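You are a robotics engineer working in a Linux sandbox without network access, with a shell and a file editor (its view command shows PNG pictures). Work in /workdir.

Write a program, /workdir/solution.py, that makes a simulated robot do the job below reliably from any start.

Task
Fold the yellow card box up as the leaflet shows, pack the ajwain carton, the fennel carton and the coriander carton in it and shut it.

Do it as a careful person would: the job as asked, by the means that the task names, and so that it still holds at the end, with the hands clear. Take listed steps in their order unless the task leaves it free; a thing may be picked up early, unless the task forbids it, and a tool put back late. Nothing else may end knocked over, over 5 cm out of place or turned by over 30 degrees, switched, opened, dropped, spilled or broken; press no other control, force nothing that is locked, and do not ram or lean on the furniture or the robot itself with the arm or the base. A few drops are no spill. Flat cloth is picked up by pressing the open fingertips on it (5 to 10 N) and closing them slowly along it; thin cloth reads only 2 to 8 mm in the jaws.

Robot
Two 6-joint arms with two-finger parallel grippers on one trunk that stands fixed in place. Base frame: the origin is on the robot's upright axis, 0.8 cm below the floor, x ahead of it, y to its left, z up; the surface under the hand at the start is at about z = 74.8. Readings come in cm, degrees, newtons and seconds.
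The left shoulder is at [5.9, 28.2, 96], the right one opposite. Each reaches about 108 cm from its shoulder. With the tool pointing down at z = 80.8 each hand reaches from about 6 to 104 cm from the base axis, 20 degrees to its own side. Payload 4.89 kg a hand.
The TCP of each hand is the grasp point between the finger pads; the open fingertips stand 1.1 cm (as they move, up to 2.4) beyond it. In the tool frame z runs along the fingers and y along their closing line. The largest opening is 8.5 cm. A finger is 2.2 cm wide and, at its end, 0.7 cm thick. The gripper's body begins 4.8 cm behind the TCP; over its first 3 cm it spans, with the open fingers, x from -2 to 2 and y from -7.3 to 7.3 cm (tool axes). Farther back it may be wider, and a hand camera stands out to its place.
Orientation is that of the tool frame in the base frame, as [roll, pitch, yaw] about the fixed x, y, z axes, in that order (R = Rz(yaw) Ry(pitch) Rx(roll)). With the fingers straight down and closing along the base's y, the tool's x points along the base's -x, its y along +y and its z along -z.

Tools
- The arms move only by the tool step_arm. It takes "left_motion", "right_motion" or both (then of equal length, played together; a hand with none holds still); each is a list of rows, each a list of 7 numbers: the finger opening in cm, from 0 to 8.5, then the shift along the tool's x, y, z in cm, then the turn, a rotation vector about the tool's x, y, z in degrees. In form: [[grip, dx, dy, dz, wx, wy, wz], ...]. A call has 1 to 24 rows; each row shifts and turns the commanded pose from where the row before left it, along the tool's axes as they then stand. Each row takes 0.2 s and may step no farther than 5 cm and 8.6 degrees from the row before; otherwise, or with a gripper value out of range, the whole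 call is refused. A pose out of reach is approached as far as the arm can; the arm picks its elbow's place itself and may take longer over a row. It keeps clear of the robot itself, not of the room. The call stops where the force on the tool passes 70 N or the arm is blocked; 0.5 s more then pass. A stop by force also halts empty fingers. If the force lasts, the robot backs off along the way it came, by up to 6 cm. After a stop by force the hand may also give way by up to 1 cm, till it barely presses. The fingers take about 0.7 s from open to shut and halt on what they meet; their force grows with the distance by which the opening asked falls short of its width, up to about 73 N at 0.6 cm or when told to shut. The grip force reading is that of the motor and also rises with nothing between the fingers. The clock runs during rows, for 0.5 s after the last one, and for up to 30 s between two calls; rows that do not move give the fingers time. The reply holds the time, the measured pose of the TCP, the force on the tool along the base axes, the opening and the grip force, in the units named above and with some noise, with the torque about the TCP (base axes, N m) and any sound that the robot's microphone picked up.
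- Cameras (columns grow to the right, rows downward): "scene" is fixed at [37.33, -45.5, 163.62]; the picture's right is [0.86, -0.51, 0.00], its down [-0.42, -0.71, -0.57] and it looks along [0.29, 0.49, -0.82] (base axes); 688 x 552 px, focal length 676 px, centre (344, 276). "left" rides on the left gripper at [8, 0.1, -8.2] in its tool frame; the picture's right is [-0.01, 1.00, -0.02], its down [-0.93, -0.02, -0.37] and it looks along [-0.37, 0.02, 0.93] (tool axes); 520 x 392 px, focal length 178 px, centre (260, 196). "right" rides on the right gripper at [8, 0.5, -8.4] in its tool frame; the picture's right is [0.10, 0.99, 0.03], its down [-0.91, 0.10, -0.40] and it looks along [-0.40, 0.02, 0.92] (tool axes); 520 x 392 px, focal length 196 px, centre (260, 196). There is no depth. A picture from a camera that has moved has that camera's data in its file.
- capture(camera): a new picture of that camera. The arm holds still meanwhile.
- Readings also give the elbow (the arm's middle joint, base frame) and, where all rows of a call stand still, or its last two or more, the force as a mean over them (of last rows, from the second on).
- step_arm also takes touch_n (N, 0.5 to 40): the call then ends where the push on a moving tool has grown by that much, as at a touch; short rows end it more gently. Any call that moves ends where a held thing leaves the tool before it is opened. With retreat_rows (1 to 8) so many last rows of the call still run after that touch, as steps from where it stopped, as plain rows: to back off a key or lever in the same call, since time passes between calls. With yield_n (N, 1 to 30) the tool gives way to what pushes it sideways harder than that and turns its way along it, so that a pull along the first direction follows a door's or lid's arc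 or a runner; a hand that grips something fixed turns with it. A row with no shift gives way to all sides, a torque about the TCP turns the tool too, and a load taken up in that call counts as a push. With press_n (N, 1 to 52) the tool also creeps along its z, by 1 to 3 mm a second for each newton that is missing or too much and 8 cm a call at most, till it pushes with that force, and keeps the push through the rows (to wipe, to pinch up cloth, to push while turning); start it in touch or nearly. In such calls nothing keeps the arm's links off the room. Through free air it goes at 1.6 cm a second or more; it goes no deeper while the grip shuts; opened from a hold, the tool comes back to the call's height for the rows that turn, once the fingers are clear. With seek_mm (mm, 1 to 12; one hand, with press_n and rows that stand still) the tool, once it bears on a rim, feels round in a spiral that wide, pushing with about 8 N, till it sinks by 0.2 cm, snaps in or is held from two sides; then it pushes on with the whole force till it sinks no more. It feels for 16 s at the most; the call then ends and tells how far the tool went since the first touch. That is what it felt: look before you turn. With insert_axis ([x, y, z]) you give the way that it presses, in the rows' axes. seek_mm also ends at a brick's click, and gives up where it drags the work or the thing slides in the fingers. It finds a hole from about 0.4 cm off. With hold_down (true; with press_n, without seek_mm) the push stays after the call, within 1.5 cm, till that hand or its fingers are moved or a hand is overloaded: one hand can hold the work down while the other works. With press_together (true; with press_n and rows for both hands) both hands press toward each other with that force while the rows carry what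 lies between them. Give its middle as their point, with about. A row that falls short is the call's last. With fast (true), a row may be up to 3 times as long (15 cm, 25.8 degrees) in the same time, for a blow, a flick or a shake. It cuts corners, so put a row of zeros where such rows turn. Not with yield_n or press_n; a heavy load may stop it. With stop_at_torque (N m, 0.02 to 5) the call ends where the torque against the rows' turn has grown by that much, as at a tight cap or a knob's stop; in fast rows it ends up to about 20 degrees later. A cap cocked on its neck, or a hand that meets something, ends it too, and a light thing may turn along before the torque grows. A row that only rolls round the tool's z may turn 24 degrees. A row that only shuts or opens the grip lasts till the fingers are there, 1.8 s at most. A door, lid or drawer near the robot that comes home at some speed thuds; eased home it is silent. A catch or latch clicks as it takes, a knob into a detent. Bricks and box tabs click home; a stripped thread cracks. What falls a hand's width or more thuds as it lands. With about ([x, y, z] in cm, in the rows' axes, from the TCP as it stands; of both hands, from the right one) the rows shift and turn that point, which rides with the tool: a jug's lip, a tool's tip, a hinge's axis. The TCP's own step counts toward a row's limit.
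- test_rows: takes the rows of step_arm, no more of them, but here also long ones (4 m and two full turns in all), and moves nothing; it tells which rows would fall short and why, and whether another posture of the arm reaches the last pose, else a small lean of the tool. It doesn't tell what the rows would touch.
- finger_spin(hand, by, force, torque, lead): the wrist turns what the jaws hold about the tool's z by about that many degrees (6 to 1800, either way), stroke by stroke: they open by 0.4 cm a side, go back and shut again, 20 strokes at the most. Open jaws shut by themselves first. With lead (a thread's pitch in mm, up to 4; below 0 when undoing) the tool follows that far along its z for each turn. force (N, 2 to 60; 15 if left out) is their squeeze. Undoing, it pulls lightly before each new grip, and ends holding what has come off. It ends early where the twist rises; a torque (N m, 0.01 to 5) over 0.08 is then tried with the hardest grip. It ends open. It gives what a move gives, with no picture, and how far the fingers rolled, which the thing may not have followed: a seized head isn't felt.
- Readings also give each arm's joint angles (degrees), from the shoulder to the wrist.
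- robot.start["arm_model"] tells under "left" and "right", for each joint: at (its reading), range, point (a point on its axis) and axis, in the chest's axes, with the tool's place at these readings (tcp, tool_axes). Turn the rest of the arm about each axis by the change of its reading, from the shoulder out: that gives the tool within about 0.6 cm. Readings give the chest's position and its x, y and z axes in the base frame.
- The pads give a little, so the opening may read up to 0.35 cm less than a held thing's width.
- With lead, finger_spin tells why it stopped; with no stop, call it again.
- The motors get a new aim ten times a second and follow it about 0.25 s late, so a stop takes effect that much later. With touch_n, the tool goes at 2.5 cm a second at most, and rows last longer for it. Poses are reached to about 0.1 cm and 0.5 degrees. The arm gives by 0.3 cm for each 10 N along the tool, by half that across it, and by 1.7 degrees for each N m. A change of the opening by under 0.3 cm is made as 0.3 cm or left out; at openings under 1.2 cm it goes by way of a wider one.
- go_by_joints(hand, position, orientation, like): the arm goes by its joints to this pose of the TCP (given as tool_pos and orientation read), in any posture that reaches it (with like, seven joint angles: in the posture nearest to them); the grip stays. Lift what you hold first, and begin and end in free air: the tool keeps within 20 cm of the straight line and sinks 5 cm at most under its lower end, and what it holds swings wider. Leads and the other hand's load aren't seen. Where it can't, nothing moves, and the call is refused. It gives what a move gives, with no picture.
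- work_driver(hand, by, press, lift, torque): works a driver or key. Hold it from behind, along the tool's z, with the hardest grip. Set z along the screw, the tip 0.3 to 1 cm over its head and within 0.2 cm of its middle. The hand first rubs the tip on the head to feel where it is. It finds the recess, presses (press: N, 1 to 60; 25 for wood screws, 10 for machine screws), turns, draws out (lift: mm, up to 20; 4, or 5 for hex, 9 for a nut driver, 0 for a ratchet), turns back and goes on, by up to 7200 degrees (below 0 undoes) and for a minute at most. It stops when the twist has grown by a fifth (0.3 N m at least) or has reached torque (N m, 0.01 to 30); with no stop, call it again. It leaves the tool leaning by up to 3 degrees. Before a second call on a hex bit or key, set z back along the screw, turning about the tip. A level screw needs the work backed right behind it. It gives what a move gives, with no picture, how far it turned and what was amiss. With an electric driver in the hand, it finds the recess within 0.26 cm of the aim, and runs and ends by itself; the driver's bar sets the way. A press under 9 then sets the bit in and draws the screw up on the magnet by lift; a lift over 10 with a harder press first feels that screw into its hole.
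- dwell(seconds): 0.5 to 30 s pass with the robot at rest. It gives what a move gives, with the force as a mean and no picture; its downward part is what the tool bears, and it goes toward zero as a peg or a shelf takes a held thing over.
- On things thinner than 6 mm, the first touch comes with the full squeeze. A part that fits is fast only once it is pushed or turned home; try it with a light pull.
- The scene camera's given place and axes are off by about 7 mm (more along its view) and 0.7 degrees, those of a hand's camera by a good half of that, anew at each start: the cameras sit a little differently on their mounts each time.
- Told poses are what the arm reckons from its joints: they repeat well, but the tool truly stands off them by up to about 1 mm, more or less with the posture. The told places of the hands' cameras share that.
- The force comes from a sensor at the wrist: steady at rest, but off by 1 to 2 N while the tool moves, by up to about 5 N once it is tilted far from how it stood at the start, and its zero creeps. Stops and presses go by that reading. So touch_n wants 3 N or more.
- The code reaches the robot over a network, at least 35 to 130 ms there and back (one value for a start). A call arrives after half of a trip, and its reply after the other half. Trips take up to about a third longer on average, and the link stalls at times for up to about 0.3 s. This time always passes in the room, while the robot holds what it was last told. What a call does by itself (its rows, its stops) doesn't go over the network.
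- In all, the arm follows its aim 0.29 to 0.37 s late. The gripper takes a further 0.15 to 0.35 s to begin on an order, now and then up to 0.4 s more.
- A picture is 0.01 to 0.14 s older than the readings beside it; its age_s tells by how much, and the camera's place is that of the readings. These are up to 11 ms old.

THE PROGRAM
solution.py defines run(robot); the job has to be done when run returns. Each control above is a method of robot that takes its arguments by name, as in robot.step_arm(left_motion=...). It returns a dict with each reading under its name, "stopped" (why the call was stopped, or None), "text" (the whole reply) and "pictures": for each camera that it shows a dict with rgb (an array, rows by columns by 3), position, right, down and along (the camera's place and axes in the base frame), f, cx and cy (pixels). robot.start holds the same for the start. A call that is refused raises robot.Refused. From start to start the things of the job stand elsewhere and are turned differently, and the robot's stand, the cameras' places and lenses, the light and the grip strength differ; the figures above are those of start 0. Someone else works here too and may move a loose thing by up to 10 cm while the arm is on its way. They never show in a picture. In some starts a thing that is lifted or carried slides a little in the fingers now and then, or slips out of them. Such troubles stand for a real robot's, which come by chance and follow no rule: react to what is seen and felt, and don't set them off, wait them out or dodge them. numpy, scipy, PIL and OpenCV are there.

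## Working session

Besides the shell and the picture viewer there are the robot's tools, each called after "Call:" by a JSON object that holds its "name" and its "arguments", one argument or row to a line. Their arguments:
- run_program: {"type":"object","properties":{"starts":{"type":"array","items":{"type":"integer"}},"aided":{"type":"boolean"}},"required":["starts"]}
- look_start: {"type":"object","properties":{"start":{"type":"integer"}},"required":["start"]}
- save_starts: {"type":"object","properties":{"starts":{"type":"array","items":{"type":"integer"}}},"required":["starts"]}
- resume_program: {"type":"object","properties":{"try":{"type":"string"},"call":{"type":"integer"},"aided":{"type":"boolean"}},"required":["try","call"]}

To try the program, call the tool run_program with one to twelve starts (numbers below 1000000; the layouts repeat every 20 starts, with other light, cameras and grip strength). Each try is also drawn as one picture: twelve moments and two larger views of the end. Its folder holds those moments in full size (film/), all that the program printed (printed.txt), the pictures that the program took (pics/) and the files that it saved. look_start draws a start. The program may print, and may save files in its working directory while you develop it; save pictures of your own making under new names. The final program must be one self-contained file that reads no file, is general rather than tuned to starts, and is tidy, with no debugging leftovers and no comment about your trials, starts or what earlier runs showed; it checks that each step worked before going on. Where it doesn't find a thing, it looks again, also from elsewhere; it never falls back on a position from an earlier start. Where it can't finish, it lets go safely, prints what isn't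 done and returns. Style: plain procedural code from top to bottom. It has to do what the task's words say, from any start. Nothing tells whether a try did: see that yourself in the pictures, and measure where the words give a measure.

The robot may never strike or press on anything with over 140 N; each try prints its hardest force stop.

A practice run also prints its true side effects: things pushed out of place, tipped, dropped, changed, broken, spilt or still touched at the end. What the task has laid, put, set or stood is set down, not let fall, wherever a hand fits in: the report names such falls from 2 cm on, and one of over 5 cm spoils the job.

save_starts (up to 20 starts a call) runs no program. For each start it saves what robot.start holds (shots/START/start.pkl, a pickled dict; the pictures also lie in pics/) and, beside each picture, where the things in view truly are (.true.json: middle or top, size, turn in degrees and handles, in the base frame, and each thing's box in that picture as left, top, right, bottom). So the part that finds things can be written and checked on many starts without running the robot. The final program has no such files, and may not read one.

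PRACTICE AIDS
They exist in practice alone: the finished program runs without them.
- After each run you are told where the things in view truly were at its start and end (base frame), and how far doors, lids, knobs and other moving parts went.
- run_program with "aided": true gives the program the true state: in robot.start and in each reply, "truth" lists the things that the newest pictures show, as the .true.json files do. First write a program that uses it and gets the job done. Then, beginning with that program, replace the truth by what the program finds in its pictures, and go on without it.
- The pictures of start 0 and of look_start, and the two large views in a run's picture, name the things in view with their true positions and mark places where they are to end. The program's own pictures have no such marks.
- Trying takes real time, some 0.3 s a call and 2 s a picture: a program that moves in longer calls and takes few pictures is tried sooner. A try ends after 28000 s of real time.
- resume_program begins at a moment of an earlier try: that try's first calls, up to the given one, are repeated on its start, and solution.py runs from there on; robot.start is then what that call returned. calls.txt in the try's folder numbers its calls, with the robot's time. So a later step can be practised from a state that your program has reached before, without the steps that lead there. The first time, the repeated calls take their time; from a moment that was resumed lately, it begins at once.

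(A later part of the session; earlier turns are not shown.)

Call:
{"name": "run_program", "arguments": {
  "starts": [1,4,5,7,8,9,10,11,12,13,14,15],
  "aided": true
}}

```text
start 1: the program ran to its end; ended at 492 s after 257 calls; force stops 0; side effects: none; picture: runs/054_start1/film.png
truly, at the start (base frame, cm): yellow card box middle [62.5, 1.1, 73.2], turned -3.0 degrees; ajwain carton middle [60.8, -36.2, 74.1], turned -145.0 degrees; yellow card box inside top [62.5, 1.2, 73.4], turned -3.0 degrees; fennel carton middle [51.7, -32.6, 74.1], turned 45.0 degrees; coriander carton middle [75.1, -25.5, 74.1], turned 135.0 degrees; yellow card box left side middle [51.0, 1.7, 73.2], turned to 0.0 degrees (shut 90.0, open 0.0); yellow card box left back ear middle [51.6, 12.7, 73.2], turned to 0.0 degrees (shut 90.0, open 0.0); yellow card box back wall middle [63.2, 12.1, 73.2], turned to -0.0 degrees (shut 90.0, open 0.0); yellow card box left front ear middle [50.3, -9.5, 73.2], turned to -0.0 degrees (shut 90.0, open 0.0); yellow card box front wall middle [61.8, -10.0, 73.2], turned to -0.0 degrees (shut 90.0, open 0.0); yellow card box wall top middle [61.7, -12.7, 73.2], turned to -0.0 degrees (shut 90.0, open 0.0); yellow card box right side middle [74.0, 0.4, 73.2], turned to 0.0 degrees (shut 90.0, open 0.0); yellow card box inner wall middle [61.5, -15.4, 73.2], turned to 0.0 degrees (shut 90.0, open 0.0); yellow card box left lid wing middle [53.3, 23.6, 73.2], turned to 0.0 degrees (shut 90.0, open 0.0); yellow card box right back ear middle [74.7, 11.4, 73.2], turned to 0.0 degrees (shut 90.0, open 0.0); yellow card box lid middle [63.8, 22.6, 73.2], turned to 0.0 degrees (shut 90.0, open 0.0)
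truly, at the end (base frame, cm): yellow card box wall top middle [59.4, -6.6, 78.0], turned to 90.8 degrees (shut 90.0, open 0.0); yellow card box front wall middle [59.4, -6.9, 75.6], turned to 89.4 degrees (shut 90.0, open 0.0); yellow card box inner wall middle [59.5, -6.2, 75.7], turned to 88.4 degrees (shut 90.0, open 0.0); yellow card box lid flap middle [59.5, -5.8, 75.4], turned to 85.0 degrees (shut 90.0, open 0.0); yellow card box lid middle [60.2, 2.4, 77.7], turned to 94.7 degrees (shut 90.0, open 0.0); yellow card box back wall middle [61.0, 10.5, 75.6], turned to 87.5 degrees (shut 90.0, open 0.0); yellow card box right side middle [69.3, 0.9, 75.6], turned to 90.2 degrees (shut 90.0, open 0.0); yellow card box left side middle [51.1, 2.6, 75.6], turned to 89.9 degrees (shut 90.0, open 0.0); yellow card box left lid wing middle [51.5, 3.0, 75.8], turned to 88.8 degrees (shut 90.0, open 0.0); leaflet middle [94.9, 7.2, 86.3], turned -110.0 degrees
truly, parts that move: yellow card box left side turns from 90 (shut) to 0 (open) degrees: 0 at the start, 0 to 135.1 on the way, 89.9 at the end; yellow card box left back ear turns from 90 (shut) to 0 (open) degrees: 0 at the start, -1.6 to 137.6 on the way, 89.4 at the end; yellow card box back wall turns from 90 (shut) to 0 (open) degrees: -0 at the start, -0 to 90.5 on the way, 87.5 at the end; yellow card box left front ear turns from 90 (shut) to 0 (open) degrees: -0 at the start, -1.6 to 136.5 on the way, 89.6 at the end; yellow card box front wall turns from 90 (shut) to 0 (open) degrees: -0 at the start, -0 to 95.9 on the way, 89.4 at the end; yellow card box wall top turns from 90 (shut) to 0 (open) degrees: -0 at the start, -0.2 to 98.5 on the way, 90.8 at the end; yellow card box right side turns from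 90 (shut) to 0 (open) degrees: 0 at the start, 0 to 134.6 on the way, 90.2 at the end; yellow card box inner wall turns from 90 (shut) to 0 (open) degrees: 0 at the start, 0 to 109.2 on the way, 88.4 at the end

start 4: the program ran to its end; ended at 73 s after 52 calls; force stops 0; side effects: none; picture: runs/054_start4/film.png
truly, at the start (base frame, cm): yellow card box middle [65.1, 18.0, 74.5], turned 57.0 degrees; ajwain carton middle [53.3, -6.6, 75.6], turned 34.0 degrees; yellow card box inside top [65.0, 18.1, 74.7], turned 57.0 degrees; fennel carton middle [70.8, -9.4, 75.6], turned 157.0 degrees; coriander carton middle [53.0, -27.7, 75.6], turned 162.0 degrees; yellow card box right back ear middle [62.2, 33.7, 74.5], turned to 0.0 degrees (shut 90.0, open 0.0); yellow card box right side middle [71.4, 27.7, 74.5], turned to -0.0 degrees (shut 90.0, open 0.0); yellow card box back wall middle [55.8, 24.0, 74.5], turned to -0.0 degrees (shut 90.0, open 0.0); yellow card box right lid wing middle [52.5, 38.8, 74.5], turned to 0.0 degrees (shut 90.0, open 0.0); yellow card box right front ear middle [80.8, 21.6, 74.5], turned to -0.0 degrees (shut 90.0, open 0.0); yellow card box lid middle [47.0, 29.8, 74.5], turned to -0.0 degrees (shut 90.0, open 0.0); yellow card box front wall middle [74.4, 12.0, 74.5], turned to -0.0 degrees (shut 90.0, open 0.0); yellow card box wall top middle [76.7, 10.5, 74.5], turned to -0.0 degrees (shut 90.0, open 0.0); yellow card box left back ear middle [49.6, 14.3, 74.5], turned to 0.0 degrees (shut 90.0, open 0.0); yellow card box left side middle [58.8, 8.3, 74.5], turned to 0.0 degrees (shut 90.0, open 0.0); yellow card box inner wall middle [79.0, 9.0, 74.5], turned to 0.0 degrees (shut 90.0, open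 0.0)
truly, at the end (base frame, cm): yellow card box middle [56.1, 22.2, 74.5], turned 43.0 degrees; ajwain carton middle [64.7, -22.9, 75.6], turned 1.0 degrees; yellow card box inside top [55.9, 22.3, 74.7], turned 43.0 degrees; fennel carton middle [70.8, -9.4, 75.6], turned 157.0 degrees; yellow card box left lid wing middle [33.4, 31.0, 74.5], turned to -0.0 degrees (shut 90.0, open 0.0); yellow card box left back ear middle [40.1, 22.4, 74.5], turned to 0.0 degrees (shut 90.0, open 0.0); yellow card box lid middle [41.3, 38.0, 74.5], turned to -0.0 degrees (shut 90.0, open 0.0); yellow card box left side middle [47.6, 14.3, 74.5], turned to -0.0 degrees (shut 90.0, open 0.0); yellow card box back wall middle [48.5, 30.3, 74.5], turned to 0.0 degrees (shut 90.0, open 0.0); yellow card box lid flap middle [34.4, 45.4, 74.5], turned to -0.0 degrees (shut 90.0, open 0.0); yellow card box right lid wing middle [48.8, 45.4, 74.5], turned to 0.0 degrees (shut 90.0, open 0.0); yellow card box left front ear middle [55.3, 6.1, 74.5], turned to 0.0 degrees (shut 90.0, open 0.0); yellow card box right back ear middle [57.0, 38.1, 74.5], turned to 0.0 degrees (shut 90.0, open 0.0); yellow card box front wall middle [63.6, 14.1, 74.5], turned to 0.0 degrees (shut 90.0, open 0.0); yellow card box right side middle [64.5, 30.1, 74.5], turned to -0.0 degrees (shut 90.0, open 0.0); yellow card box wall top middle [65.5, 12.1, 74.5], turned to -0.0 degrees (shut 90.0, open 0.0)
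truly, parts that move: yellow card box right back ear turns from 90 (shut) to 0 (open) degrees: 0 at the start, 0 to 0 on the way, 0 at the end; yellow card box right side turns from 90 (shut) to 0 (open) degrees: -0 at the start, -0 to -0 on the way, -0 at the end; yellow card box back wall turns from 90 (shut) to 0 (open) degrees: -0 at the start, -0 to -0 on the way, 0 at the end; yellow card box right lid wing turns from 90 (shut) to 0 (open) degrees: 0 at the start, 0 to 0 on the way, 0 at the end; yellow card box right front ear turns from 90 (shut) to 0 (open) degrees: -0 at the start, -0 to -0 on the way, 0 at the end; yellow card box lid turns from 90 (shut) to 0 (open) degrees: -0 at the start, -0 to -0 on the way, -0 at the end; yellow card box front wall turns from 90 (shut) to 0 (open) degrees: -0 at the start, -0 to -0 on the way, 0 at the end; yellow card box wall top turns from 90 (shut) to 0 (open) degrees: -0 at the start, -0 to -0 on the way, -0 at the end

start 5: the program ran to its end; ended at 566 s after 302 calls; force stops 0; side effects: none; picture: runs/054_start5/film.png
truly, at the start (base frame, cm): yellow card box middle [65.2, 32.5, 73.3], turned -7.0 degrees; ajwain carton middle [54.1, 7.3, 74.2], turned -105.0 degrees; yellow card box inside top [65.2, 32.7, 73.4], turned -7.0 degrees; fennel carton middle [59.1, -6.4, 74.2], turned 87.0 degrees; coriander carton middle [87.5, -0.8, 74.2], turned -56.0 degrees; yellow card box lid middle [67.9, 54.0, 73.3], turned to 0.0 degrees (shut 90.0, open 0.0); yellow card box back wall middle [66.6, 43.5, 73.3], turned to -0.0 degrees (shut 90.0, open 0.0); yellow card box left lid wing middle [57.5, 55.7, 73.3], turned to 0.0 degrees (shut 90.0, open 0.0); yellow card box left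 back ear middle [55.1, 45.0, 73.3], turned to 0.0 degrees (shut 90.0, open 0.0); yellow card box right lid wing middle [78.5, 53.0, 73.3], turned to 0.0 degrees (shut 90.0, open 0.0); yellow card box lid flap middle [69.2, 64.0, 73.3], turned to 0.0 degrees (shut 90.0, open 0.0); yellow card box right back ear middle [78.0, 42.0, 73.3], turned to 0.0 degrees (shut 90.0, open 0.0); yellow card box left side middle [53.7, 34.0, 73.3], turned to 0.0 degrees (shut 90.0, open 0.0); yellow card box right side middle [76.6, 31.1, 73.3], turned to 0.0 degrees (shut 90.0, open 0.0); leaflet middle [96.0, 45.1, 86.4], turned -81.0 degrees; yellow card box inner wall middle [63.1, 16.2, 73.3], turned to 0.0 degrees (shut 90.0, open 0.0)
truly, at the end (base frame, cm): yellow card box wall top middle [63.7, 8.3, 78.1], turned to 88.8 degrees (shut 90.0, open 0.0); yellow card box front wall middle [63.7, 7.9, 75.7], turned to 89.4 degrees (shut 90.0, open 0.0); yellow card box inner wall middle [63.7, 8.6, 75.7], turned to 90.3 degrees (shut 90.0, open 0.0); yellow card box lid flap middle [63.6, 9.1, 75.5], turned to 84.9 degrees (shut 90.0, open 0.0); yellow card box lid middle [63.2, 17.3, 77.7], turned to 94.8 degrees (shut 90.0, open 0.0); yellow card box back wall middle [62.7, 25.4, 75.7], turned to 87.5 degrees (shut 90.0, open 0.0); yellow card box right side middle [72.4, 17.1, 75.7], turned to 90.1 degrees (shut 90.0, open 0.0); yellow card box left side middle [54.1, 16.1, 75.7], turned to 89.7 degrees (shut 90.0, open 0.0); yellow card box left lid wing middle [54.5, 16.6, 75.9], turned to 88.4 degrees (shut 90.0, open 0.0); leaflet middle [96.0, 45.1, 86.4], turned -81.0 degrees
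truly, parts that move: yellow card box lid turns from 90 (shut) to 0 (open) degrees: 0 at the start, -1.7 to 94.8 on the way, 94.8 at the end; yellow card box back wall turns from 90 (shut) to 0 (open) degrees: -0 at the start, -0.3 to 90.5 on the way, 87.5 at the end; yellow card box left lid wing turns from 90 (shut) to 0 (open) degrees: 0 at the start, -0.3 to 150.8 on the way, 88.4 at the end; yellow card box left back ear turns from 90 (shut) to 0 (open) degrees: 0 at the start, -1.6 to 137.6 on the way, 89.4 at the end; yellow card box right lid wing turns from 90 (shut) to 0 (open) degrees: 0 at the start, -0.4 to 151.4 on the way, 88.8 at the end; yellow card box lid flap turns from 90 (shut) to 0 (open) degrees: 0 at the start, -43.6 to 108.2 on the way, 84.9 at the end; yellow card box right back ear turns from 90 (shut) to 0 (open) degrees: 0 at the start, -1.4 to 136.7 on the way, 89.4 at the end; yellow card box left side turns from 90 (shut) to 0 (open) degrees: 0 at the start, 0 to 135.1 on the way, 89.7 at the end

start 7: the program ran to its end; ended at 301 s after 173 calls; force stops 0; side effects: none; picture: runs/054_start7/film.png
truly, at the start (base frame, cm): yellow card box middle [68.3, 8.0, 74.8], turned -17.0 degrees; ajwain carton middle [50.0, -15.7, 75.7], turned -168.0 degrees; yellow card box inside top [68.4, 8.2, 74.9], turned -17.0 degrees; fennel carton middle [57.3, -42.6, 75.7], turned -62.0 degrees; coriander carton middle [64.8, -33.4, 75.7], turned -177.0 degrees; yellow card box left side middle [57.3, 11.4, 74.8], turned to 0.0 degrees (shut 90.0, open 0.0); yellow card box left front ear middle [54.0, 0.7, 74.8], turned to -0.0 degrees (shut 90.0, open 0.0); yellow card box left back ear middle [60.5, 22.0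, 74.8], turned to 0.0 degrees (shut 90.0, open 0.0); yellow card box front wall middle [65.1, -2.6, 74.8], turned to -0.0 degrees (shut 90.0, open 0.0); yellow card box back wall middle [71.6, 18.6, 74.8], turned to -0.0 degrees (shut 90.0, open 0.0); yellow card box wall top middle [64.3, -5.2, 74.8], turned to -0.0 degrees (shut 90.0, open 0.0); yellow card box inner wall middle [63.5, -7.8, 74.8], turned to 0.0 degrees (shut 90.0, open 0.0); yellow card box left lid wing middle [64.7, 32.1, 74.8], turned to 0.0 degrees (shut 90.0, open 0.0); yellow card box right side middle [79.4, 4.6, 74.8], turned to 0.0 degrees (shut 90.0, open 0.0); yellow card box lid middle [74.7, 28.7, 74.8], turned to 0.0 degrees (shut 90.0, open 0.0); yellow card box right front ear middle [76.1, -6.1, 74.8], turned to -0.0 degrees (shut 90.0, open 0.0)
truly, at the end (base frame, cm): yellow card box middle [64.2, 8.7, 74.8], turned 8.0 degrees; ajwain carton middle [50.0, -15.7, 75.7], turned -168.0 degrees; yellow card box inside top [64.2, 8.9, 74.9], turned 8.0 degrees; fennel carton middle [57.3, -42.6, 75.7], turned -62.0 degrees; yellow card box inner wall middle [65.7, -2.3, 81.1], turned to 1.4 degrees (shut 90.0, open 0.0); yellow card box wall top middle [65.8, -3.1, 78.6], turned to 59.9 degrees (shut 90.0, open 0.0); yellow card box right front ear middle [72.3, 0.7, 77.8], turned to 74.7 degrees (shut 90.0, open 0.0); yellow card box right back ear middle [70.1, 18.9, 77.7], turned to 68.7 degrees (shut 90.0, open 0.0); yellow card box front wall middle [65.6, -1.5, 76.5], turned to 46.1 degrees (shut 90.0, open 0.0); yellow card box right side middle [73.8, 10.0, 77.1], turned to 76.8 degrees (shut 90.0, open 0.0); yellow card box left front ear middle [58.6, -0.9, 77.8],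 turned to 82.0 degrees (shut 90.0, open 0.0); yellow card box back wall middle [62.7, 19.7, 74.8], turned to -0.0 degrees (shut 90.0, open 0.0); yellow card box left side middle [54.6, 7.4, 77.1], turned to 76.8 degrees (shut 90.0, open 0.0); yellow card box left back ear middle [55.7, 16.9, 77.7], turned to 68.8 degrees (shut 90.0, open 0.0); yellow card box right lid wing middle [71.7, 31.9, 74.8], turned to 0.7 degrees (shut 90.0, open 0.0); yellow card box lid middle [61.2, 30.1, 74.8], turned to 0.0 degrees (shut 90.0, open 0.0)
truly, parts that move: yellow card box left side turns from 90 (shut) to 0 (open) degrees: 0 at the start, 0 to 135.2 on the way, 76.8 at the end; yellow card box left front ear turns from 90 (shut) to 0 (open) degrees: -0 at the start, -1.7 to 139.8 on the way, 82 at the end; yellow card box left back ear turns from 90 (shut) to 0 (open) degrees: 0 at the start, -1.7 to 136.6 on the way, 68.8 at the end; yellow card box front wall turns from 90 (shut) to 0 (open) degrees: -0 at the start, -0 to 98.9 on the way, 46.1 at the end; yellow card box back wall turns from 90 (shut) to 0 (open) degrees: -0 at the start, -0 to 0.1 on the way, -0 at the end; yellow card box wall top turns from 90 (shut) to 0 (open) degrees: -0 at the start, -0 to 118.4 on the way, 59.9 at the end; yellow card box inner wall turns from 90 (shut) to 0 (open) degrees: 0 at the start, -1.8 to 14.7 on the way, 1.4 at the end; yellow card box left lid wing turns from 90 (shut) to 0 (open) degrees: 0 at the start, 0 to 0 on the way, 0 at the end

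start 8: the program ran to its end; ended at 46 s after 36 calls; force stops 0; side effects: seed box left dust is still touched; picture: runs/054_start8/film.png
truly, at the start (base frame, cm): yellow card box middle [57.6, 18.3, 73.7], turned 58.0 degrees; ajwain carton middle [72.4, -4.1, 74.8], turned 128.0 degrees; yellow card box inside top [57.5, 18.4, 73.9], turned 58.0 degrees; fennel carton middle [55.9, -20.1, 74.8], turned -97.0 degrees; coriander carton middle [58.6, -6.3, 74.8], turned -120.0 degrees; yellow card box left front ear middle [61.1, 2.6, 73.7], turned to -0.0 degrees (shut 90.0, open 0.0); yellow card box right side middle [63.7, 28.1, 73.7], turned to 0.0 degrees (shut 90.0, open 0.0); leaflet middle [93.5, 34.9, 86.8], turned -89.0 degrees; yellow card box right back ear middle [54.3, 33.9, 73.7], turned to 0.0 degrees (shut 90.0, open 0.0); yellow card box left side middle [51.6, 8.4, 73.7], turned to 0.0 degrees (shut 90.0, open 0.0); yellow card box right front ear middle [73.3, 22.2, 73.7], turned to -0.0 degrees (shut 90.0, open 0.0); yellow card box right lid wing middle [44.5, 38.8, 73.7], turned to 0.0 degrees (shut 90.0, open 0.0); yellow card box back wall middle [48.2, 24.1, 73.7], turned to -0.0 degrees (shut 90.0, open 0.0); yellow card box inner wall middle [71.7, 9.6, 73.7], turned to -0.0 degrees (shut 90.0, open 0.0); yellow card box wall top middle [69.4, 11.0, 73.7], turned to -0.0 degrees (shut 90.0, open 0.0); yellow card box front wall middle [67.1, 12.5, 73.7], turned to -0.0 degrees (shut 90.0, open 0.0)
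truly, at the end (base frame, cm): yellow card box middle [51.1, 25.2, 73.7], turned 64.0 degrees; ajwain carton middle [72.4, -4.1, 74.8], turned 128.0 degrees; yellow card box inside top [51.0, 25.3, 73.9], turned 64.0 degrees; yellow card box left lid wing middle [26.8, 25.5, 73.7], turned to -0.0 degrees (shut 90.0, open 0.0); yellow card box left back ear middle [36.1, 19.8, 73.7], turned to 0.0 degrees (shut 90.0, open 0.0); yellow card box lid middle [31.8, 34.9, 73.7], turned to -0.0 degrees (shut 90.0, open 0.0); yellow card box lid flap middle [22.7, 39.4, 73.7], turned to -0.0 degrees (shut 90.0, open 0.0); yellow card box back wall middle [41.2, 30.1, 73.7], turned to 0.0 degrees (shut 90.0, open 0.0); yellow card box left side middle [46.0, 14.9, 73.7], turned to 0.1 degrees (shut 90.0, open 0.0); yellow card box right lid wing middle [36.2, 44.4, 73.7], turned to 0.0 degrees (shut 90.0, open 0.0); yellow card box right back ear middle [46.4, 40.5, 73.7], turned to 0.0 degrees (shut 90.0, open 0.0); yellow card box right side middle [56.3, 35.6, 73.7], turned to 0.0 degrees (shut 90.0, open 0.0); yellow card box front wall middle [61.0, 20.3, 73.7], turned to 0.0 degrees (shut 90.0, open 0.0); yellow card box wall top middle [63.5, 19.1, 73.7], turned to -0.0 degrees (shut 90.0, open 0.0); yellow card box inner wall middle [65.9, 17.9, 73.7], turned to -0.0 degrees (shut 90.0, open 0.0); yellow card box right front ear middle [66.3, 30.5, 73.7], turned to 0.0 degrees (shut 90.0, open 0.0)
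truly, parts that move: yellow card box left front ear turns from 90 (shut) to 0 (open) degrees: -0 at the start, -0 to -0 on the way, 0 at the end; yellow card box right side turns from 90 (shut) to 0 (open) degrees: 0 at the start, 0 to 0 on the way, 0 at the end; yellow card box right back ear turns from 90 (shut) to 0 (open) degrees: 0 at the start, 0 to 0 on the way, 0 at the end; yellow card box left side turns from 90 (shut) to 0 (open) degrees: 0 at the start, 0 to 0.1 on the way, 0.1 at the end; yellow card box right front ear turns from 90 (shut) to 0 (open) degrees: -0 at the start, -0 to -0 on the way, 0 at the end; yellow card box right lid wing turns from 90 (shut) to 0 (open) degrees: 0 at the start, 0 to 0 on the way, 0 at the end; yellow card box back wall turns from 90 (shut) to 0 (open) degrees: -0 at the start, -0 to -0 on the way, 0 at the end; yellow card box inner wall turns from 90 (shut) to 0 (open) degrees: -0 at the start, -0 to -0 on the way, -0 at the end

start 9: the program ran to its end; ended at 319 s after 183 calls; force stops 0; side effects: none; picture: runs/054_start9/film.png
truly, at the start (base frame, cm): yellow card box middle [74.2, 10.8, 73.7], turned -10.0 degrees; ajwain carton middle [58.4, -15.4, 74.6], turned -170.0 degrees; yellow card box inside top [74.2, 11.0, 73.9], turned -10.0 degrees; fennel carton middle [83.8, -26.9, 74.6], turned -15.0 degrees; coriander carton middle [66.8, -30.4, 74.6], turned 61.0 degrees; yellow card box left back ear middle [64.8, 23.7, 73.7], turned to 0.0 degrees (shut 90.0, open 0.0); yellow card box left side middle [62.8, 12.8, 73.7], turned to 0.0 degrees (shut 90.0, open 0.0); yellow card box left lid wing middle [67.6, 34.3, 73.7], turned to 0.0 degrees (shut 90.0, open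 0.0); yellow card box left front ear middle [60.9, 1.8, 73.7], turned to -0.0 degrees (shut 90.0, open 0.0); yellow card box back wall middle [76.1, 21.7, 73.7], turned to -0.0 degrees (shut 90.0, open 0.0); yellow card box inner wall middle [71.3, -5.4, 73.7], turned to 0.0 degrees (shut 90.0, open 0.0); yellow card box wall top middle [71.8, -2.8, 73.7], turned to -0.0 degrees (shut 90.0, open 0.0); yellow card box lid middle [78.0, 32.1, 73.7], turned to 0.0 degrees (shut 90.0, open 0.0); yellow card box front wall middle [72.3, -0.1, 73.7], turned to -0.0 degrees (shut 90.0, open 0.0); yellow card box right front ear middle [83.6, -2.3, 73.7], turned to -0.0 degrees (shut 90.0, open 0.0)
truly, at the end (base frame, cm): yellow card box middle [69.4, 5.9, 73.7], turned 9.0 degrees; ajwain carton middle [75.8, -34.7, 74.6], turned -176.0 degrees; yellow card box inside top [69.4, 6.0, 73.9], turned 9.0 degrees; fennel carton middle [83.8, -26.9, 74.6], turned -15.0 degrees; coriander carton middle [66.8, -30.4, 74.6], turned 61.0 degrees; yellow card box inner wall middle [71.1, -5.0, 78.8], turned to 41.8 degrees (shut 90.0, open 0.0); yellow card box right front ear middle [77.8, -2.3, 76.7], turned to 69.7 degrees (shut 90.0, open 0.0); yellow card box right back ear middle [75.2, 16.1, 76.6], turned to 70.2 degrees (shut 90.0, open 0.0); yellow card box wall top middle [71.3, -6.6, 76.8], turned to 57.4 degrees (shut 90.0, open 0.0); yellow card box front wall middle [71.0, -4.7, 75.1], turned to 33.9 degrees (shut 90.0, open 0.0); yellow card box right side middle [79.0, 7.3, 76.1], turned to 77.1 degrees (shut 90.0, open 0.0); yellow card box left front ear middle [63.9, -4.4, 76.7], turned to 69.8 degrees (shut 90.0, open 0.0); yellow card box back wall middle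 [67.8, 16.8, 73.7], turned to -0.0 degrees (shut 90.0, open 0.0); yellow card box left side middle [59.8, 4.4, 76.1], turned to 77.1 degrees (shut 90.0, open 0.0); yellow card box left back ear middle [60.9, 14.0, 76.6], turned to 69.3 degrees (shut 90.0, open 0.0); yellow card box right lid wing middle [76.6, 29.2, 73.7], turned to 0.1 degrees (shut 90.0, open 0.0)
truly, parts that move: yellow card box left back ear turns from 90 (shut) to 0 (open) degrees: 0 at the start, -2 to 136.9 on the way, 69.3 at the end; yellow card box left side turns from 90 (shut) to 0 (open) degrees: 0 at the start, 0 to 135.4 on the way, 77.1 at the end; yellow card box left lid wing turns from 90 (shut) to 0 (open) degrees: 0 at the start, 0 to 0 on the way, 0 at the end; yellow card box left front ear turns from 90 (shut) to 0 (open) degrees: -0 at the start, -2.1 to 136.9 on the way, 69.8 at the end; yellow card box back wall turns from 90 (shut) to 0 (open) degrees: -0 at the start, -0 to 0.4 on the way, -0 at the end; yellow card box inner wall turns from 90 (shut) to 0 (open) degrees: 0 at the start, -0.9 to 73.5 on the way, 41.8 at the end; yellow card box wall top turns from 90 (shut) to 0 (open) degrees: -0 at the start, -0 to 98.6 on the way, 57.4 at the end; yellow card box lid turns from 90 (shut) to 0 (open) degrees: 0 at the start, 0 to 0 on the way, 0 at the end

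start 10: the program ran to its end; ended at 643 s after 340 calls; force stops 0; side effects: none; picture: runs/054_start10/film.png
truly, at the start (base frame, cm): yellow card box middle [77.3, 27.3, 74.4], turned 5.0 degrees; ajwain carton middle [86.0, -2.8, 75.4], turned -112.0 degrees; yellow card box inside top [77.3, 27.5, 74.6], turned 5.0 degrees; fennel carton middle [72.5, -0.8, 75.4], turned -70.0 degrees; coriander carton middle [61.7, -5.0, 75.4], turned -107.0 degrees; yellow card box left back ear middle [64.8, 37.3, 74.4], turned to 0.0 degrees (shut 90.0, open 0.0); yellow card box back wall middle [76.3, 38.4, 74.4], turned to -0.0 degrees (shut 90.0, open 0.0); yellow card box left lid wing middle [64.9, 48.3, 74.4], turned to 0.0 degrees (shut 90.0, open 0.0); yellow card box lid middle [75.4, 48.9, 74.4], turned to 0.0 degrees (shut 90.0, open 0.0); yellow card box left side middle [65.7, 26.3, 74.4], turned to 0.0 degrees (shut 90.0, open 0.0); yellow card box left front ear middle [66.7, 15.1, 74.4], turned to -0.0 degrees (shut 90.0, open 0.0); yellow card box right back ear middle [87.8, 39.3, 74.4], turned to 0.0 degrees (shut 90.0, open 0.0); yellow card box right lid wing middle [85.9, 50.1, 74.4], turned to 0.0 degrees (shut 90.0, open 0.0); yellow card box lid flap middle [74.6, 58.9, 74.4], turned to 0.0 degrees (shut 90.0, open 0.0); yellow card box right side middle [88.8, 28.3, 74.4], turned to 0.0 degrees (shut 90.0, open 0.0); yellow card box inner wall middle [78.7, 10.9, 74.4], turned to 0.0 degrees (shut 90.0, open 0.0)
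truly, at the end (base frame, cm): yellow card box wall top middle [72.1, 2.5, 79.3], turned to 87.8 degrees (shut 90.0, open 0.0); yellow card box front wall middle [72.2, 2.1, 76.9], turned to 89.4 degrees (shut 90.0, open 0.0); yellow card box inner wall middle [72.1, 2.8, 76.9], turned to 91.3 degrees (shut 90.0, open 0.0); yellow card box back wall middle [69.0, 19.3, 76.9], turned to 87.5 degrees (shut 90.0, open 0.0); yellow card box lid middle [70.5, 11.4, 78.9], turned to 94.8 degrees (shut 90.0, open 0.0); yellow card box right side middle [79.6, 12.3, 76.9], turned to 89.6 degrees (shut 90.0, open 0.0); yellow card box right lid wing middle [79.1, 12.7, 77.0], turned to 88.9 degrees (shut 90.0, open 0.0); yellow card box left side middle [61.6, 9.0, 76.9], turned to 89.9 degrees (shut 90.0, open 0.0); yellow card box left lid wing middle [61.9, 9.5, 77.0], turned to 88.7 degrees (shut 90.0, open 0.0); leaflet middle [103.7, 28.3, 87.6], turned -98.0 degrees
truly, parts that move: yellow card box left back ear turns from 90 (shut) to 0 (open) degrees: 0 at the start, -2.1 to 138.2 on the way, 89.4 at the end; yellow card box back wall turns from 90 (shut) to 0 (open) degrees: -0 at the start, -0 to 90.5 on the way, 87.5 at the end; yellow card box left lid wing turns from 90 (shut) to 0 (open) degrees: 0 at the start, -0.3 to 151.1 on the way, 88.7 at the end; yellow card box lid turns from 90 (shut) to 0 (open) degrees: 0 at the start, -1.2 to 94.8 on the way, 94.8 at the end; yellow card box left side turns from 90 (shut) to 0 (open) degrees: 0 at the start, 0 to 135.4 on the way, 89.9 at the end; yellow card box left front ear turns from 90 (shut) to 0 (open) degrees: -0 at the start, -2.1 to 137.2 on the way, 89.6 at the end; yellow card box right back ear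 turns from 90 (shut) to 0 (open) degrees: 0 at the start, -0.9 to 138.3 on the way, 89.4 at the end; yellow card box right lid wing turns from 90 (shut) to 0 (open) degrees: 0 at the start, -0.2 to 151.5 on the way, 88.9 at the end

start 11: the program ran to its end; ended at 118 s after 80 calls; force stops 0; side effects: none; picture: runs/054_start11/film.png
truly, at the start (base frame, cm): yellow card box middle [60.5, 13.1, 74.9], turned -177.0 degrees; ajwain carton middle [77.3, -26.3, 76.0], turned 26.0 degrees; yellow card box inside top [60.5, 12.9, 75.1], turned -177.0 degrees; fennel carton middle [56.8, -31.1, 76.0], turned -112.0 degrees; coriander carton middle [41.3, -34.1, 76.0], turned -66.0 degrees; yellow card box right side middle [48.9, 12.4, 74.9], turned to 0.0 degrees (shut 90.0, open 0.0); yellow card box lid flap middle [62.4, -18.6, 74.9], turned to 0.0 degrees (shut 90.0, open 0.0); yellow card box right front ear middle [48.3, 23.6, 74.9], turned to -0.0 degrees (shut 90.0, open 0.0); yellow card box front wall middle [59.8, 24.1, 74.9], turned to -0.0 degrees (shut 90.0, open 0.0); yellow card box wall top middle [59.6, 26.9, 74.9], turned to -0.0 degrees (shut 90.0, open 0.0); yellow card box right back ear middle [49.6, 1.4, 74.9], turned to 0.0 degrees (shut 90.0, open 0.0); yellow card box back wall middle [61.2, 2.0, 74.9], turned to -0.0 degrees (shut 90.0, open 0.0); yellow card box inner wall middle [59.5, 29.6, 74.9], turned to 0.0 degrees (shut 90.0, open 0.0); yellow card box left side middle [72.0, 13.8, 74.9], turned to 0.0 degrees (shut 90.0, open 0.0); yellow card box left front ear middle [71.3, 25.0, 74.9], turned to -0.0 degrees (shut 90.0, open 0.0); yellow card box left back ear middle [72.7, 2.8, 74.9], turned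 to 0.0 degrees (shut 90.0, open 0.0)
truly, at the end (base frame, cm): yellow card box middle [39.7, 15.0, 74.9], turned -42.0 degrees; ajwain carton middle [77.3, -26.3, 76.0], turned 26.0 degrees; yellow card box inside top [39.8, 15.1, 75.1], turned -42.0 degrees; fennel carton middle [56.8, -31.1, 76.0], turned -112.0 degrees; coriander carton middle [41.3, -34.1, 76.0], turned -66.0 degrees; yellow card box left front ear middle [23.6, 14.4, 74.9], turned to 0.0 degrees (shut 90.0, open 0.0); yellow card box left side middle [31.1, 22.8, 74.9], turned to -0.0 degrees (shut 90.0, open 0.0); yellow card box front wall middle [32.2, 6.8, 74.9], turned to -0.1 degrees (shut 90.0, open 0.0); yellow card box wall top middle [30.4, 4.8, 74.9], turned to 0.0 degrees (shut 90.0, open 0.0); yellow card box inner wall middle [28.6, 2.8, 74.9], turned to -0.0 degrees (shut 90.0, open 0.0); yellow card box left back ear middle [38.5, 30.9, 74.9], turned to 0.0 degrees (shut 90.0, open 0.0); yellow card box right front ear middle [40.7, -1.1, 74.9], turned to 0.0 degrees (shut 90.0, open 0.0); yellow card box back wall middle [47.1, 23.2, 74.9], turned to 0.0 degrees (shut 90.0, open 0.0); yellow card box right side middle [48.3, 7.2, 74.9], turned to 0.0 degrees (shut 90.0, open 0.0); yellow card box lid flap middle [61.0, 38.5, 74.9], turned to 0.0 degrees (shut 90.0, open 0.0); yellow card box right back ear middle [55.6, 15.4, 74.9], turned to 0.0 degrees (shut 90.0, open 0.0)
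truly, parts that move: yellow card box right side turns from 90 (shut) to 0 (open) degrees: 0 at the start, 0 to 0 on the way, 0 at the end; yellow card box lid flap turns from 90 (shut) to 0 (open) degrees: 0 at the start, 0 to 0 on the way, 0 at the end; yellow card box right front ear turns from 90 (shut) to 0 (open) degrees: -0 at the start, -0 to -0 on the way, 0 at the end; yellow card box front wall turns from 90 (shut) to 0 (open) degrees: -0 at the start, -0.1 to -0 on the way, -0.1 at the end; yellow card box wall top turns from 90 (shut) to 0 (open) degrees: -0 at the start, -0 to -0 on the way, 0 at the end; yellow card box right back ear turns from 90 (shut) to 0 (open) degrees: 0 at the start, 0 to 0 on the way, 0 at the end; yellow card box back wall turns from 90 (shut) to 0 (open) degrees: -0 at the start, -0 to -0 on the way, 0 at the end; yellow card box inner wall turns from 90 (shut) to 0 (open) degrees: 0 at the start, 0 to 0 on the way, -0 at the end

start 12: the program ran to its end; ended at 489 s after 251 calls; force stops 0; side effects: none; picture: runs/054_start12/film.png
truly, at the start (base frame, cm): yellow card box middle [68.6, 8.8, 74.0], turned -5.0 degrees; ajwain carton middle [50.8, -30.3, 74.9], turned -144.0 degrees; yellow card box inside top [68.6, 8.9, 74.2], turned -5.0 degrees; fennel carton middle [51.0, -12.5, 74.9], turned -44.0 degrees; coriander carton middle [61.8, -19.7, 74.9], turned -142.0 degrees; yellow card box left side middle [57.1, 9.8, 74.0], turned to 0.0 degrees (shut 90.0, open 0.0); yellow card box left back ear middle [58.1, 20.8, 74.0], turned to 0.0 degrees (shut 90.0, open 0.0); yellow card box left front ear middle [56.0, -1.4, 74.0], turned to -0.0 degrees (shut 90.0, open 0.0); yellow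 card box back wall middle [69.6, 19.8, 74.0], turned to -0.0 degrees (shut 90.0, open 0.0); yellow card box inner wall middle [67.0, -7.7, 74.0], turned to 0.0 degrees (shut 90.0, open 0.0); yellow card box left lid wing middle [60.2, 31.6, 74.0], turned to 0.0 degrees (shut 90.0, open 0.0); yellow card box front wall middle [67.6, -2.3, 74.0], turned to -0.0 degrees (shut 90.0, open 0.0); yellow card box wall top middle [67.3, -5.0, 74.0], turned to -0.0 degrees (shut 90.0, open 0.0); yellow card box lid middle [70.6, 30.3, 74.0], turned to 0.0 degrees (shut 90.0, open 0.0); yellow card box right side middle [80.1, 7.7, 74.0], turned to 0.0 degrees (shut 90.0, open 0.0); yellow card box right back ear middle [81.1, 18.6, 74.0], turned to 0.0 degrees (shut 90.0, open 0.0)
truly, at the end (base frame, cm): yellow card box wall top middle [70.3, 1.6, 78.9], turned to 81.0 degrees (shut 90.0, open 0.0); yellow card box front wall middle [70.4, 1.3, 76.5], turned to 89.5 degrees (shut 90.0, open 0.0); yellow card box inner wall middle [70.3, 2.0, 76.6], turned to 98.0 degrees (shut 90.0, open 0.0); yellow card box lid middle [69.1, 10.6, 78.5], turned to 94.8 degrees (shut 90.0, open 0.0); yellow card box back wall middle [68.0, 18.6, 76.5], turned to 87.5 degrees (shut 90.0, open 0.0); yellow card box right side middle [78.3, 11.1, 76.5], turned to 90.0 degrees (shut 90.0, open 0.0); yellow card box left side middle [60.1, 8.7, 76.5], turned to 89.9 degrees (shut 90.0, open 0.0); yellow card box left lid wing middle [60.5, 9.2, 76.6], turned to 88.8 degrees (shut 90.0, open 0.0); leaflet middle [96.3, 1.3, 87.2], turned -93.0 degrees
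truly, parts that move: yellow card box left side turns from 90 (shut) to 0 (open) degrees: 0 at the start, 0 to 136 on the way, 89.9 at the end; yellow card box left back ear turns from 90 (shut) to 0 (open) degrees: 0 at the start, -3.1 to 138.6 on the way, 89.4 at the end; yellow card box left front ear turns from 90 (shut) to 0 (open) degrees: -0 at the start, -3.1 to 136.8 on the way, 89.6 at the end; yellow card box back wall turns from 90 (shut) to 0 (open) degrees: -0 at the start, -0.1 to 90.5 on the way, 87.5 at the end; yellow card box inner wall turns from 90 (shut) to 0 (open) degrees: 0 at the start, 0 to 100.3 on the way, 98 at the end; yellow card box left lid wing turns from 90 (shut) to 0 (open) degrees: 0 at the start, -0.4 to 151.2 on the way, 88.8 at the end; yellow card box front wall turns from 90 (shut) to 0 (open) degrees: -0 at the start, -0 to 96 on the way, 89.5 at the end; yellow card box wall top turns from 90 (shut) to 0 (open) degrees: -0 at the start, -0 to 98.4 on the way, 81 at the end

start 13: the program ran to its end; ended at 327 s after 193 calls; force stops 0; side effects: none; picture: runs/054_start13/film.png
truly, at the start (base frame, cm): yellow card box middle [60.9, 25.9, 74.3], turned -24.0 degrees; ajwain carton middle [84.9, -6.6, 75.3], turned 125.0 degrees; yellow card box inside top [60.9, 26.0, 74.4], turned -24.0 degrees; fennel carton middle [62.5, -9.9, 75.3], turned 26.0 degrees; coriander carton middle [71.0, 3.5, 75.3], turned -126.0 degrees; yellow card box lid middle [69.6, 45.7, 74.3], turned to 0.0 degrees (shut 90.0, open 0.0); yellow card box back wall middle [65.3, 36.0, 74.3], turned to -0.0 degrees (shut 90.0, open 0.0); yellow card box right lid wing middle [79.4, 41.7, 74.3], turned to 0.0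 degrees (shut 90.0, open 0.0); yellow card box left lid wing middle [60.1, 50.2, 74.3], turned to 0.0 degrees (shut 90.0, open 0.0); yellow card box lid flap middle [73.7, 54.9, 74.3], turned to 0.0 degrees (shut 90.0, open 0.0); yellow card box right back ear middle [75.9, 31.3, 74.3], turned to 0.0 degrees (shut 90.0, open 0.0); yellow card box left back ear middle [54.8, 40.6, 74.3], turned to 0.0 degrees (shut 90.0, open 0.0); leaflet middle [96.3, 38.7, 87.4], turned -76.0 degrees; yellow card box right side middle [71.4, 21.2, 74.3], turned to 0.0 degrees (shut 90.0, open 0.0); yellow card box left side middle [50.3, 30.6, 74.3], turned to 0.0 degrees (shut 90.0, open 0.0); yellow card box inner wall middle [54.2, 10.8, 74.3], turned to 0.0 degrees (shut 90.0, open 0.0)
truly, at the end (base frame, cm): yellow card box middle [63.3, 22.1, 74.3], turned -10.0 degrees; ajwain carton middle [84.9, -6.6, 75.3], turned 125.0 degrees; yellow card box inside top [63.3, 22.3, 74.4], turned -10.0 degrees; fennel carton middle [62.5, -9.9, 75.3], turned 26.0 degrees; coriander carton middle [63.9, -20.0, 75.3], turned -168.0 degrees; yellow card box wall top middle [61.9, 13.9, 79.2], turned to 70.1 degrees (shut 90.0, open 0.0); yellow card box inner wall middle [62.0, 14.3, 76.9], turned to 107.5 degrees (shut 90.0, open 0.0); yellow card box front wall middle [61.8, 13.6, 76.7], turned to 89.7 degrees (shut 90.0, open 0.0); yellow card box right front ear middle [68.0, 12.8, 76.7], turned to 89.6 degrees (shut 90.0, open 0.0); yellow card box right back ear middle [71.4, 30.1, 76.7], turned to 70.0 degrees (shut 90.0, open 0.0); yellow card box right side middle [72.3, 20.6, 76.7], turned to 90.0 degrees (shut 90.0, open 0.0); yellow card box back wall middle [65.2, 33.0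, 74.3], turned to 0.0 degrees (shut 90.0, open 0.0); yellow card box left side middle [54.2, 23.7, 76.7], turned to 88.3 degrees (shut 90.0, open 0.0); yellow card box left back ear middle [58.3, 32.4, 76.7], turned to 69.8 degrees (shut 90.0, open 0.0); yellow card box right lid wing middle [77.4, 41.9, 74.3], turned to 0.2 degrees (shut 90.0, open 0.0); yellow card box lid middle [67.0, 43.4, 74.3], turned to -0.0 degrees (shut 90.0, open 0.0)
truly, parts that move: yellow card box lid turns from 90 (shut) to 0 (open) degrees: 0 at the start, -0.1 to 0 on the way, -0 at the end; yellow card box back wall turns from 90 (shut) to 0 (open) degrees: -0 at the start, -0.1 to 0.1 on the way, 0 at the end; yellow card box right lid wing turns from 90 (shut) to 0 (open) degrees: 0 at the start, 0 to 0.2 on the way, 0.2 at the end; yellow card box left lid wing turns from 90 (shut) to 0 (open) degrees: 0 at the start, 0 to 0 on the way, 0 at the end; yellow card box lid flap turns from 90 (shut) to 0 (open) degrees: 0 at the start, 0 to 0 on the way, -0 at the end; yellow card box right back ear turns from 90 (shut) to 0 (open) degrees: 0 at the start, -1.8 to 137.5 on the way, 70 at the end; yellow card box left back ear turns from 90 (shut) to 0 (open) degrees: 0 at the start, -3.6 to 138.1 on the way, 69.8 at the end; yellow card box right side turns from 90 (shut) to 0 (open) degrees: 0 at the start, 0 to 135.2 on the way, 90 at the end

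start 14: the program ran to its end; ended at 683 s after 373 calls; force stops 0; side effects: none; picture: runs/054_start14/film.png
truly, at the start (base frame, cm): yellow card box middle [64.7, 20.2, 74.1], turned -127.0 degrees; ajwain carton middle [79.7, -25.7, 75.1], turned -37.0 degrees; yellow card box inside top [64.9, 20.1, 74.3], turned -127.0 degrees; fennel carton middle [74.8, -17.5, 75.1], turned -168.0 degrees; coriander carton middle [92.5, -23.7, 75.1], turned 90.0 degrees; yellow card box front wall middle [55.8, 26.8, 74.1], turned to -0.0 degrees (shut 90.0, open 0.0); yellow card box wall top middle [53.7, 28.5, 74.1], turned to -0.0 degrees (shut 90.0, open 0.0); yellow card box inner wall middle [51.5, 30.1, 74.1], turned to 0.0 degrees (shut 90.0, open 0.0); yellow card box left front ear middle [62.6, 36.2, 74.1], turned to -0.0 degrees (shut 90.0, open 0.0); yellow card box right front ear middle [48.8, 17.7, 74.1], turned to -0.0 degrees (shut 90.0, open 0.0); yellow card box left side middle [71.6, 29.5, 74.1], turned to 0.0 degrees (shut 90.0, open 0.0); yellow card box right side middle [57.9, 10.9, 74.1], turned to 0.0 degrees (shut 90.0, open 0.0); yellow card box back wall middle [73.6, 13.6, 74.1], turned to -0.0 degrees (shut 90.0, open 0.0); yellow card box left back ear middle [80.5, 22.9, 74.1], turned to 0.0 degrees (shut 90.0, open 0.0); yellow card box right back ear middle [66.7, 4.4, 74.1], turned to 0.0 degrees (shut 90.0, open 0.0); yellow card box lid middle [82.1, 7.4, 74.1], turned to 0.0 degrees (shut 90.0, open 0.0)
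truly, at the end (base frame, cm): yellow card box wall top middle [67.5, 4.5, 78.9], turned to 90.4 degrees (shut 90.0, open 0.0); yellow card box front wall middle [67.6, 4.2, 76.6], turned to 89.4 degrees (shut 90.0, open 0.0); yellow card box inner wall middle [67.5, 4.9, 76.6], turned to 88.8 degrees (shut 90.0, open 0.0); yellow card box lid middle [66.3, 13.5, 78.6], turned to 94.8 degrees (shut 90.0, open 0.0); yellow card box back wall middle [65.2, 21.5, 76.6], turned to 87.5 degrees (shut 90.0, open 0.0); yellow card box right side middle [75.4, 14.0, 76.6], turned to 90.3 degrees (shut 90.0, open 0.0); yellow card box left side middle [57.3, 11.5, 76.6], turned to 90.1 degrees (shut 90.0, open 0.0); leaflet middle [106.7, 12.8, 87.3], turned -89.0 degrees
truly, parts that move: yellow card box front wall turns from 90 (shut) to 0 (open) degrees: -0 at the start, -0 to 96.2 on the way, 89.4 at the end; yellow card box wall top turns from 90 (shut) to 0 (open) degrees: -0 at the start, -0.1 to 98.2 on the way, 90.4 at the end; yellow card box inner wall turns from 90 (shut) to 0 (open) degrees: 0 at the start, -1.5 to 106.5 on the way, 88.8 at the end; yellow card box left front ear turns from 90 (shut) to 0 (open) degrees: -0 at the start, -2.5 to 135.9 on the way, 89.6 at the end; yellow card box right front ear turns from 90 (shut) to 0 (open) degrees: -0 at the start, -1.6 to 137 on the way, 89.6 at the end; yellow card box left side turns from 90 (shut) to 0 (open) degrees: 0 at the start, 0 to 135.7 on the way, 90.1 at the end; yellow card box right side turns from 90 (shut) to 0 (open) degrees: 0 at the start, 0 to 135.1 on the way, 90.3 at the end; yellow card box back wall turns from 90 (shut) to 0 (open) degrees: -0 at the start, -0 to 90.5 on the way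, 87.5 at the end

start 15: the program ran to its end; ended at 312 s after 184 calls; force stops 0; side effects: seed box is still touched; picture: runs/054_start15/film.png
truly, at the start (base frame, cm): yellow card box middle [68.0, 23.0, 74.9], turned 36.0 degrees; ajwain carton middle [88.5, -13.2, 75.8], turned -62.0 degrees; yellow card box inside top [67.9, 23.2, 75.0], turned 36.0 degrees; fennel carton middle [73.6, -10.8, 75.8], turned -6.0 degrees; coriander carton middle [75.3, -29.3, 75.8], turned 58.0 degrees; yellow card box left back ear middle [52.2, 25.2, 74.9], turned to 0.0 degrees (shut 90.0, open 0.0); yellow card box left side middle [58.7, 16.2, 74.9], turned to 0.0 degrees (shut 90.0, open 0.0); yellow card box back wall middle [61.5, 32.0, 74.9], turned to -0.0 degrees (shut 90.0, open 0.0); yellow card box left lid wing middle [46.6, 34.6, 74.9], turned to 0.0 degrees (shut 90.0, open 0.0); yellow card box left front ear middle [65.3, 7.2, 74.9], turned to -0.0 degrees (shut 90.0, open 0.0); yellow card box lid middle [55.3, 40.5, 74.9], turned to 0.0 degrees (shut 90.0, open 0.0); yellow card box front wall middle [74.5, 14.1, 74.9], turned to -0.0 degrees (shut 90.0, open 0.0); yellow card box wall top middle [76.1, 11.9, 74.9], turned to -0.0 degrees (shut 90.0, open 0.0); yellow card box right back ear middle [70.9, 38.7, 74.9], turned to 0.0 degrees (shut 90.0, open 0.0); yellow card box right side middle [77.4, 29.8, 74.9], turned to 0.0 degrees (shut 90.0, open 0.0); yellow card box inner wall middle [77.7, 9.7, 74.9], turned to 0.0 degrees (shut 90.0, open 0.0)
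truly, at the end (base frame, cm): yellow card box middle [63.4, 15.1, 74.9], turned 12.0 degrees; yellow card box inside top [63.4, 15.2, 75.0], turned 12.0 degrees; fennel carton middle [73.6, -10.8, 75.8], turned -6.0 degrees; coriander carton middle [75.3, -29.3, 75.8], turned 58.0 degrees; yellow card box inner wall middle [65.1, 7.3, 77.4], turned to 96.5 degrees (shut 90.0, open 0.0); yellow card box wall top middle [65.1, 6.9, 79.7], turned to 82.6 degrees (shut 90.0, open 0.0); yellow card box front wall middle [65.2, 6.6, 77.3], turned to 89.5 degrees (shut 90.0, open 0.0); yellow card box right side middle [72.4, 16.9, 77.3], turned to 89.9 degrees (shut 90.0, open 0.0); yellow card box left side middle [54.5, 13.2, 77.3], turned to 89.7 degrees (shut 90.0, open 0.0); yellow card box left lid wing middle [49.2, 31.7, 83.0], turned to 0.1 degrees (shut 90.0, open 0.0); yellow card box right back ear middle [68.0, 24.7, 77.3], turned to 85.7 degrees (shut 90.0, open 0.0); yellow card box left back ear middle [55.4, 22.1, 77.3], turned to 85.5 degrees (shut 90.0, open 0.0); yellow card box back wall middle [61.3, 25.4, 76.4], turned to 37.9 degrees (shut 90.0, open 0.0); yellow card box lid flap middle [58.0, 41.4, 89.0], turned to -0.1 degrees (shut 90.0, open 0.0); yellow card box lid middle [59.6, 33.6, 82.8], turned to -0.2 degrees (shut 90.0, open 0.0); yellow card box right lid wing middle [69.9, 36.0, 83.0], turned to 0.0 degrees (shut 90.0, open 0.0)
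truly, parts that move: yellow card box left back ear turns from 90 (shut) to 0 (open) degrees: 0 at the start, -2.4 to 136.1 on the way, 85.5 at the end; yellow card box left side turns from 90 (shut) to 0 (open) degrees: 0 at the start, 0 to 135.6 on the way, 89.7 at the end; yellow card box back wall turns from 90 (shut) to 0 (open) degrees: -0 at the start, -0 to 89.3 on the way, 37.9 at the end; yellow card box left lid wing turns from 90 (shut) to 0 (open) degrees: 0 at the start, 0 to 0.1 on the way, 0.1 at the end; yellow card box left front ear turns from 90 (shut) to 0 (open) degrees: -0 at the start, -2.4 to 135.3 on the way, 89.6 at the end; yellow card box lid turns from 90 (shut) to 0 (open) degrees: 0 at the start, -1.2 to 7.1 on the way, -0.2 at the end; yellow card box front wall turns from 90 (shut) to 0 (open) degrees: -0 at the start, -0 to 96.8 on the way, 89.5 at the end; yellow card box wall top turns from 90 (shut) to 0 (open) degrees: -0 at the start, -0 to 98.6 on the way, 82.6 at the end
```

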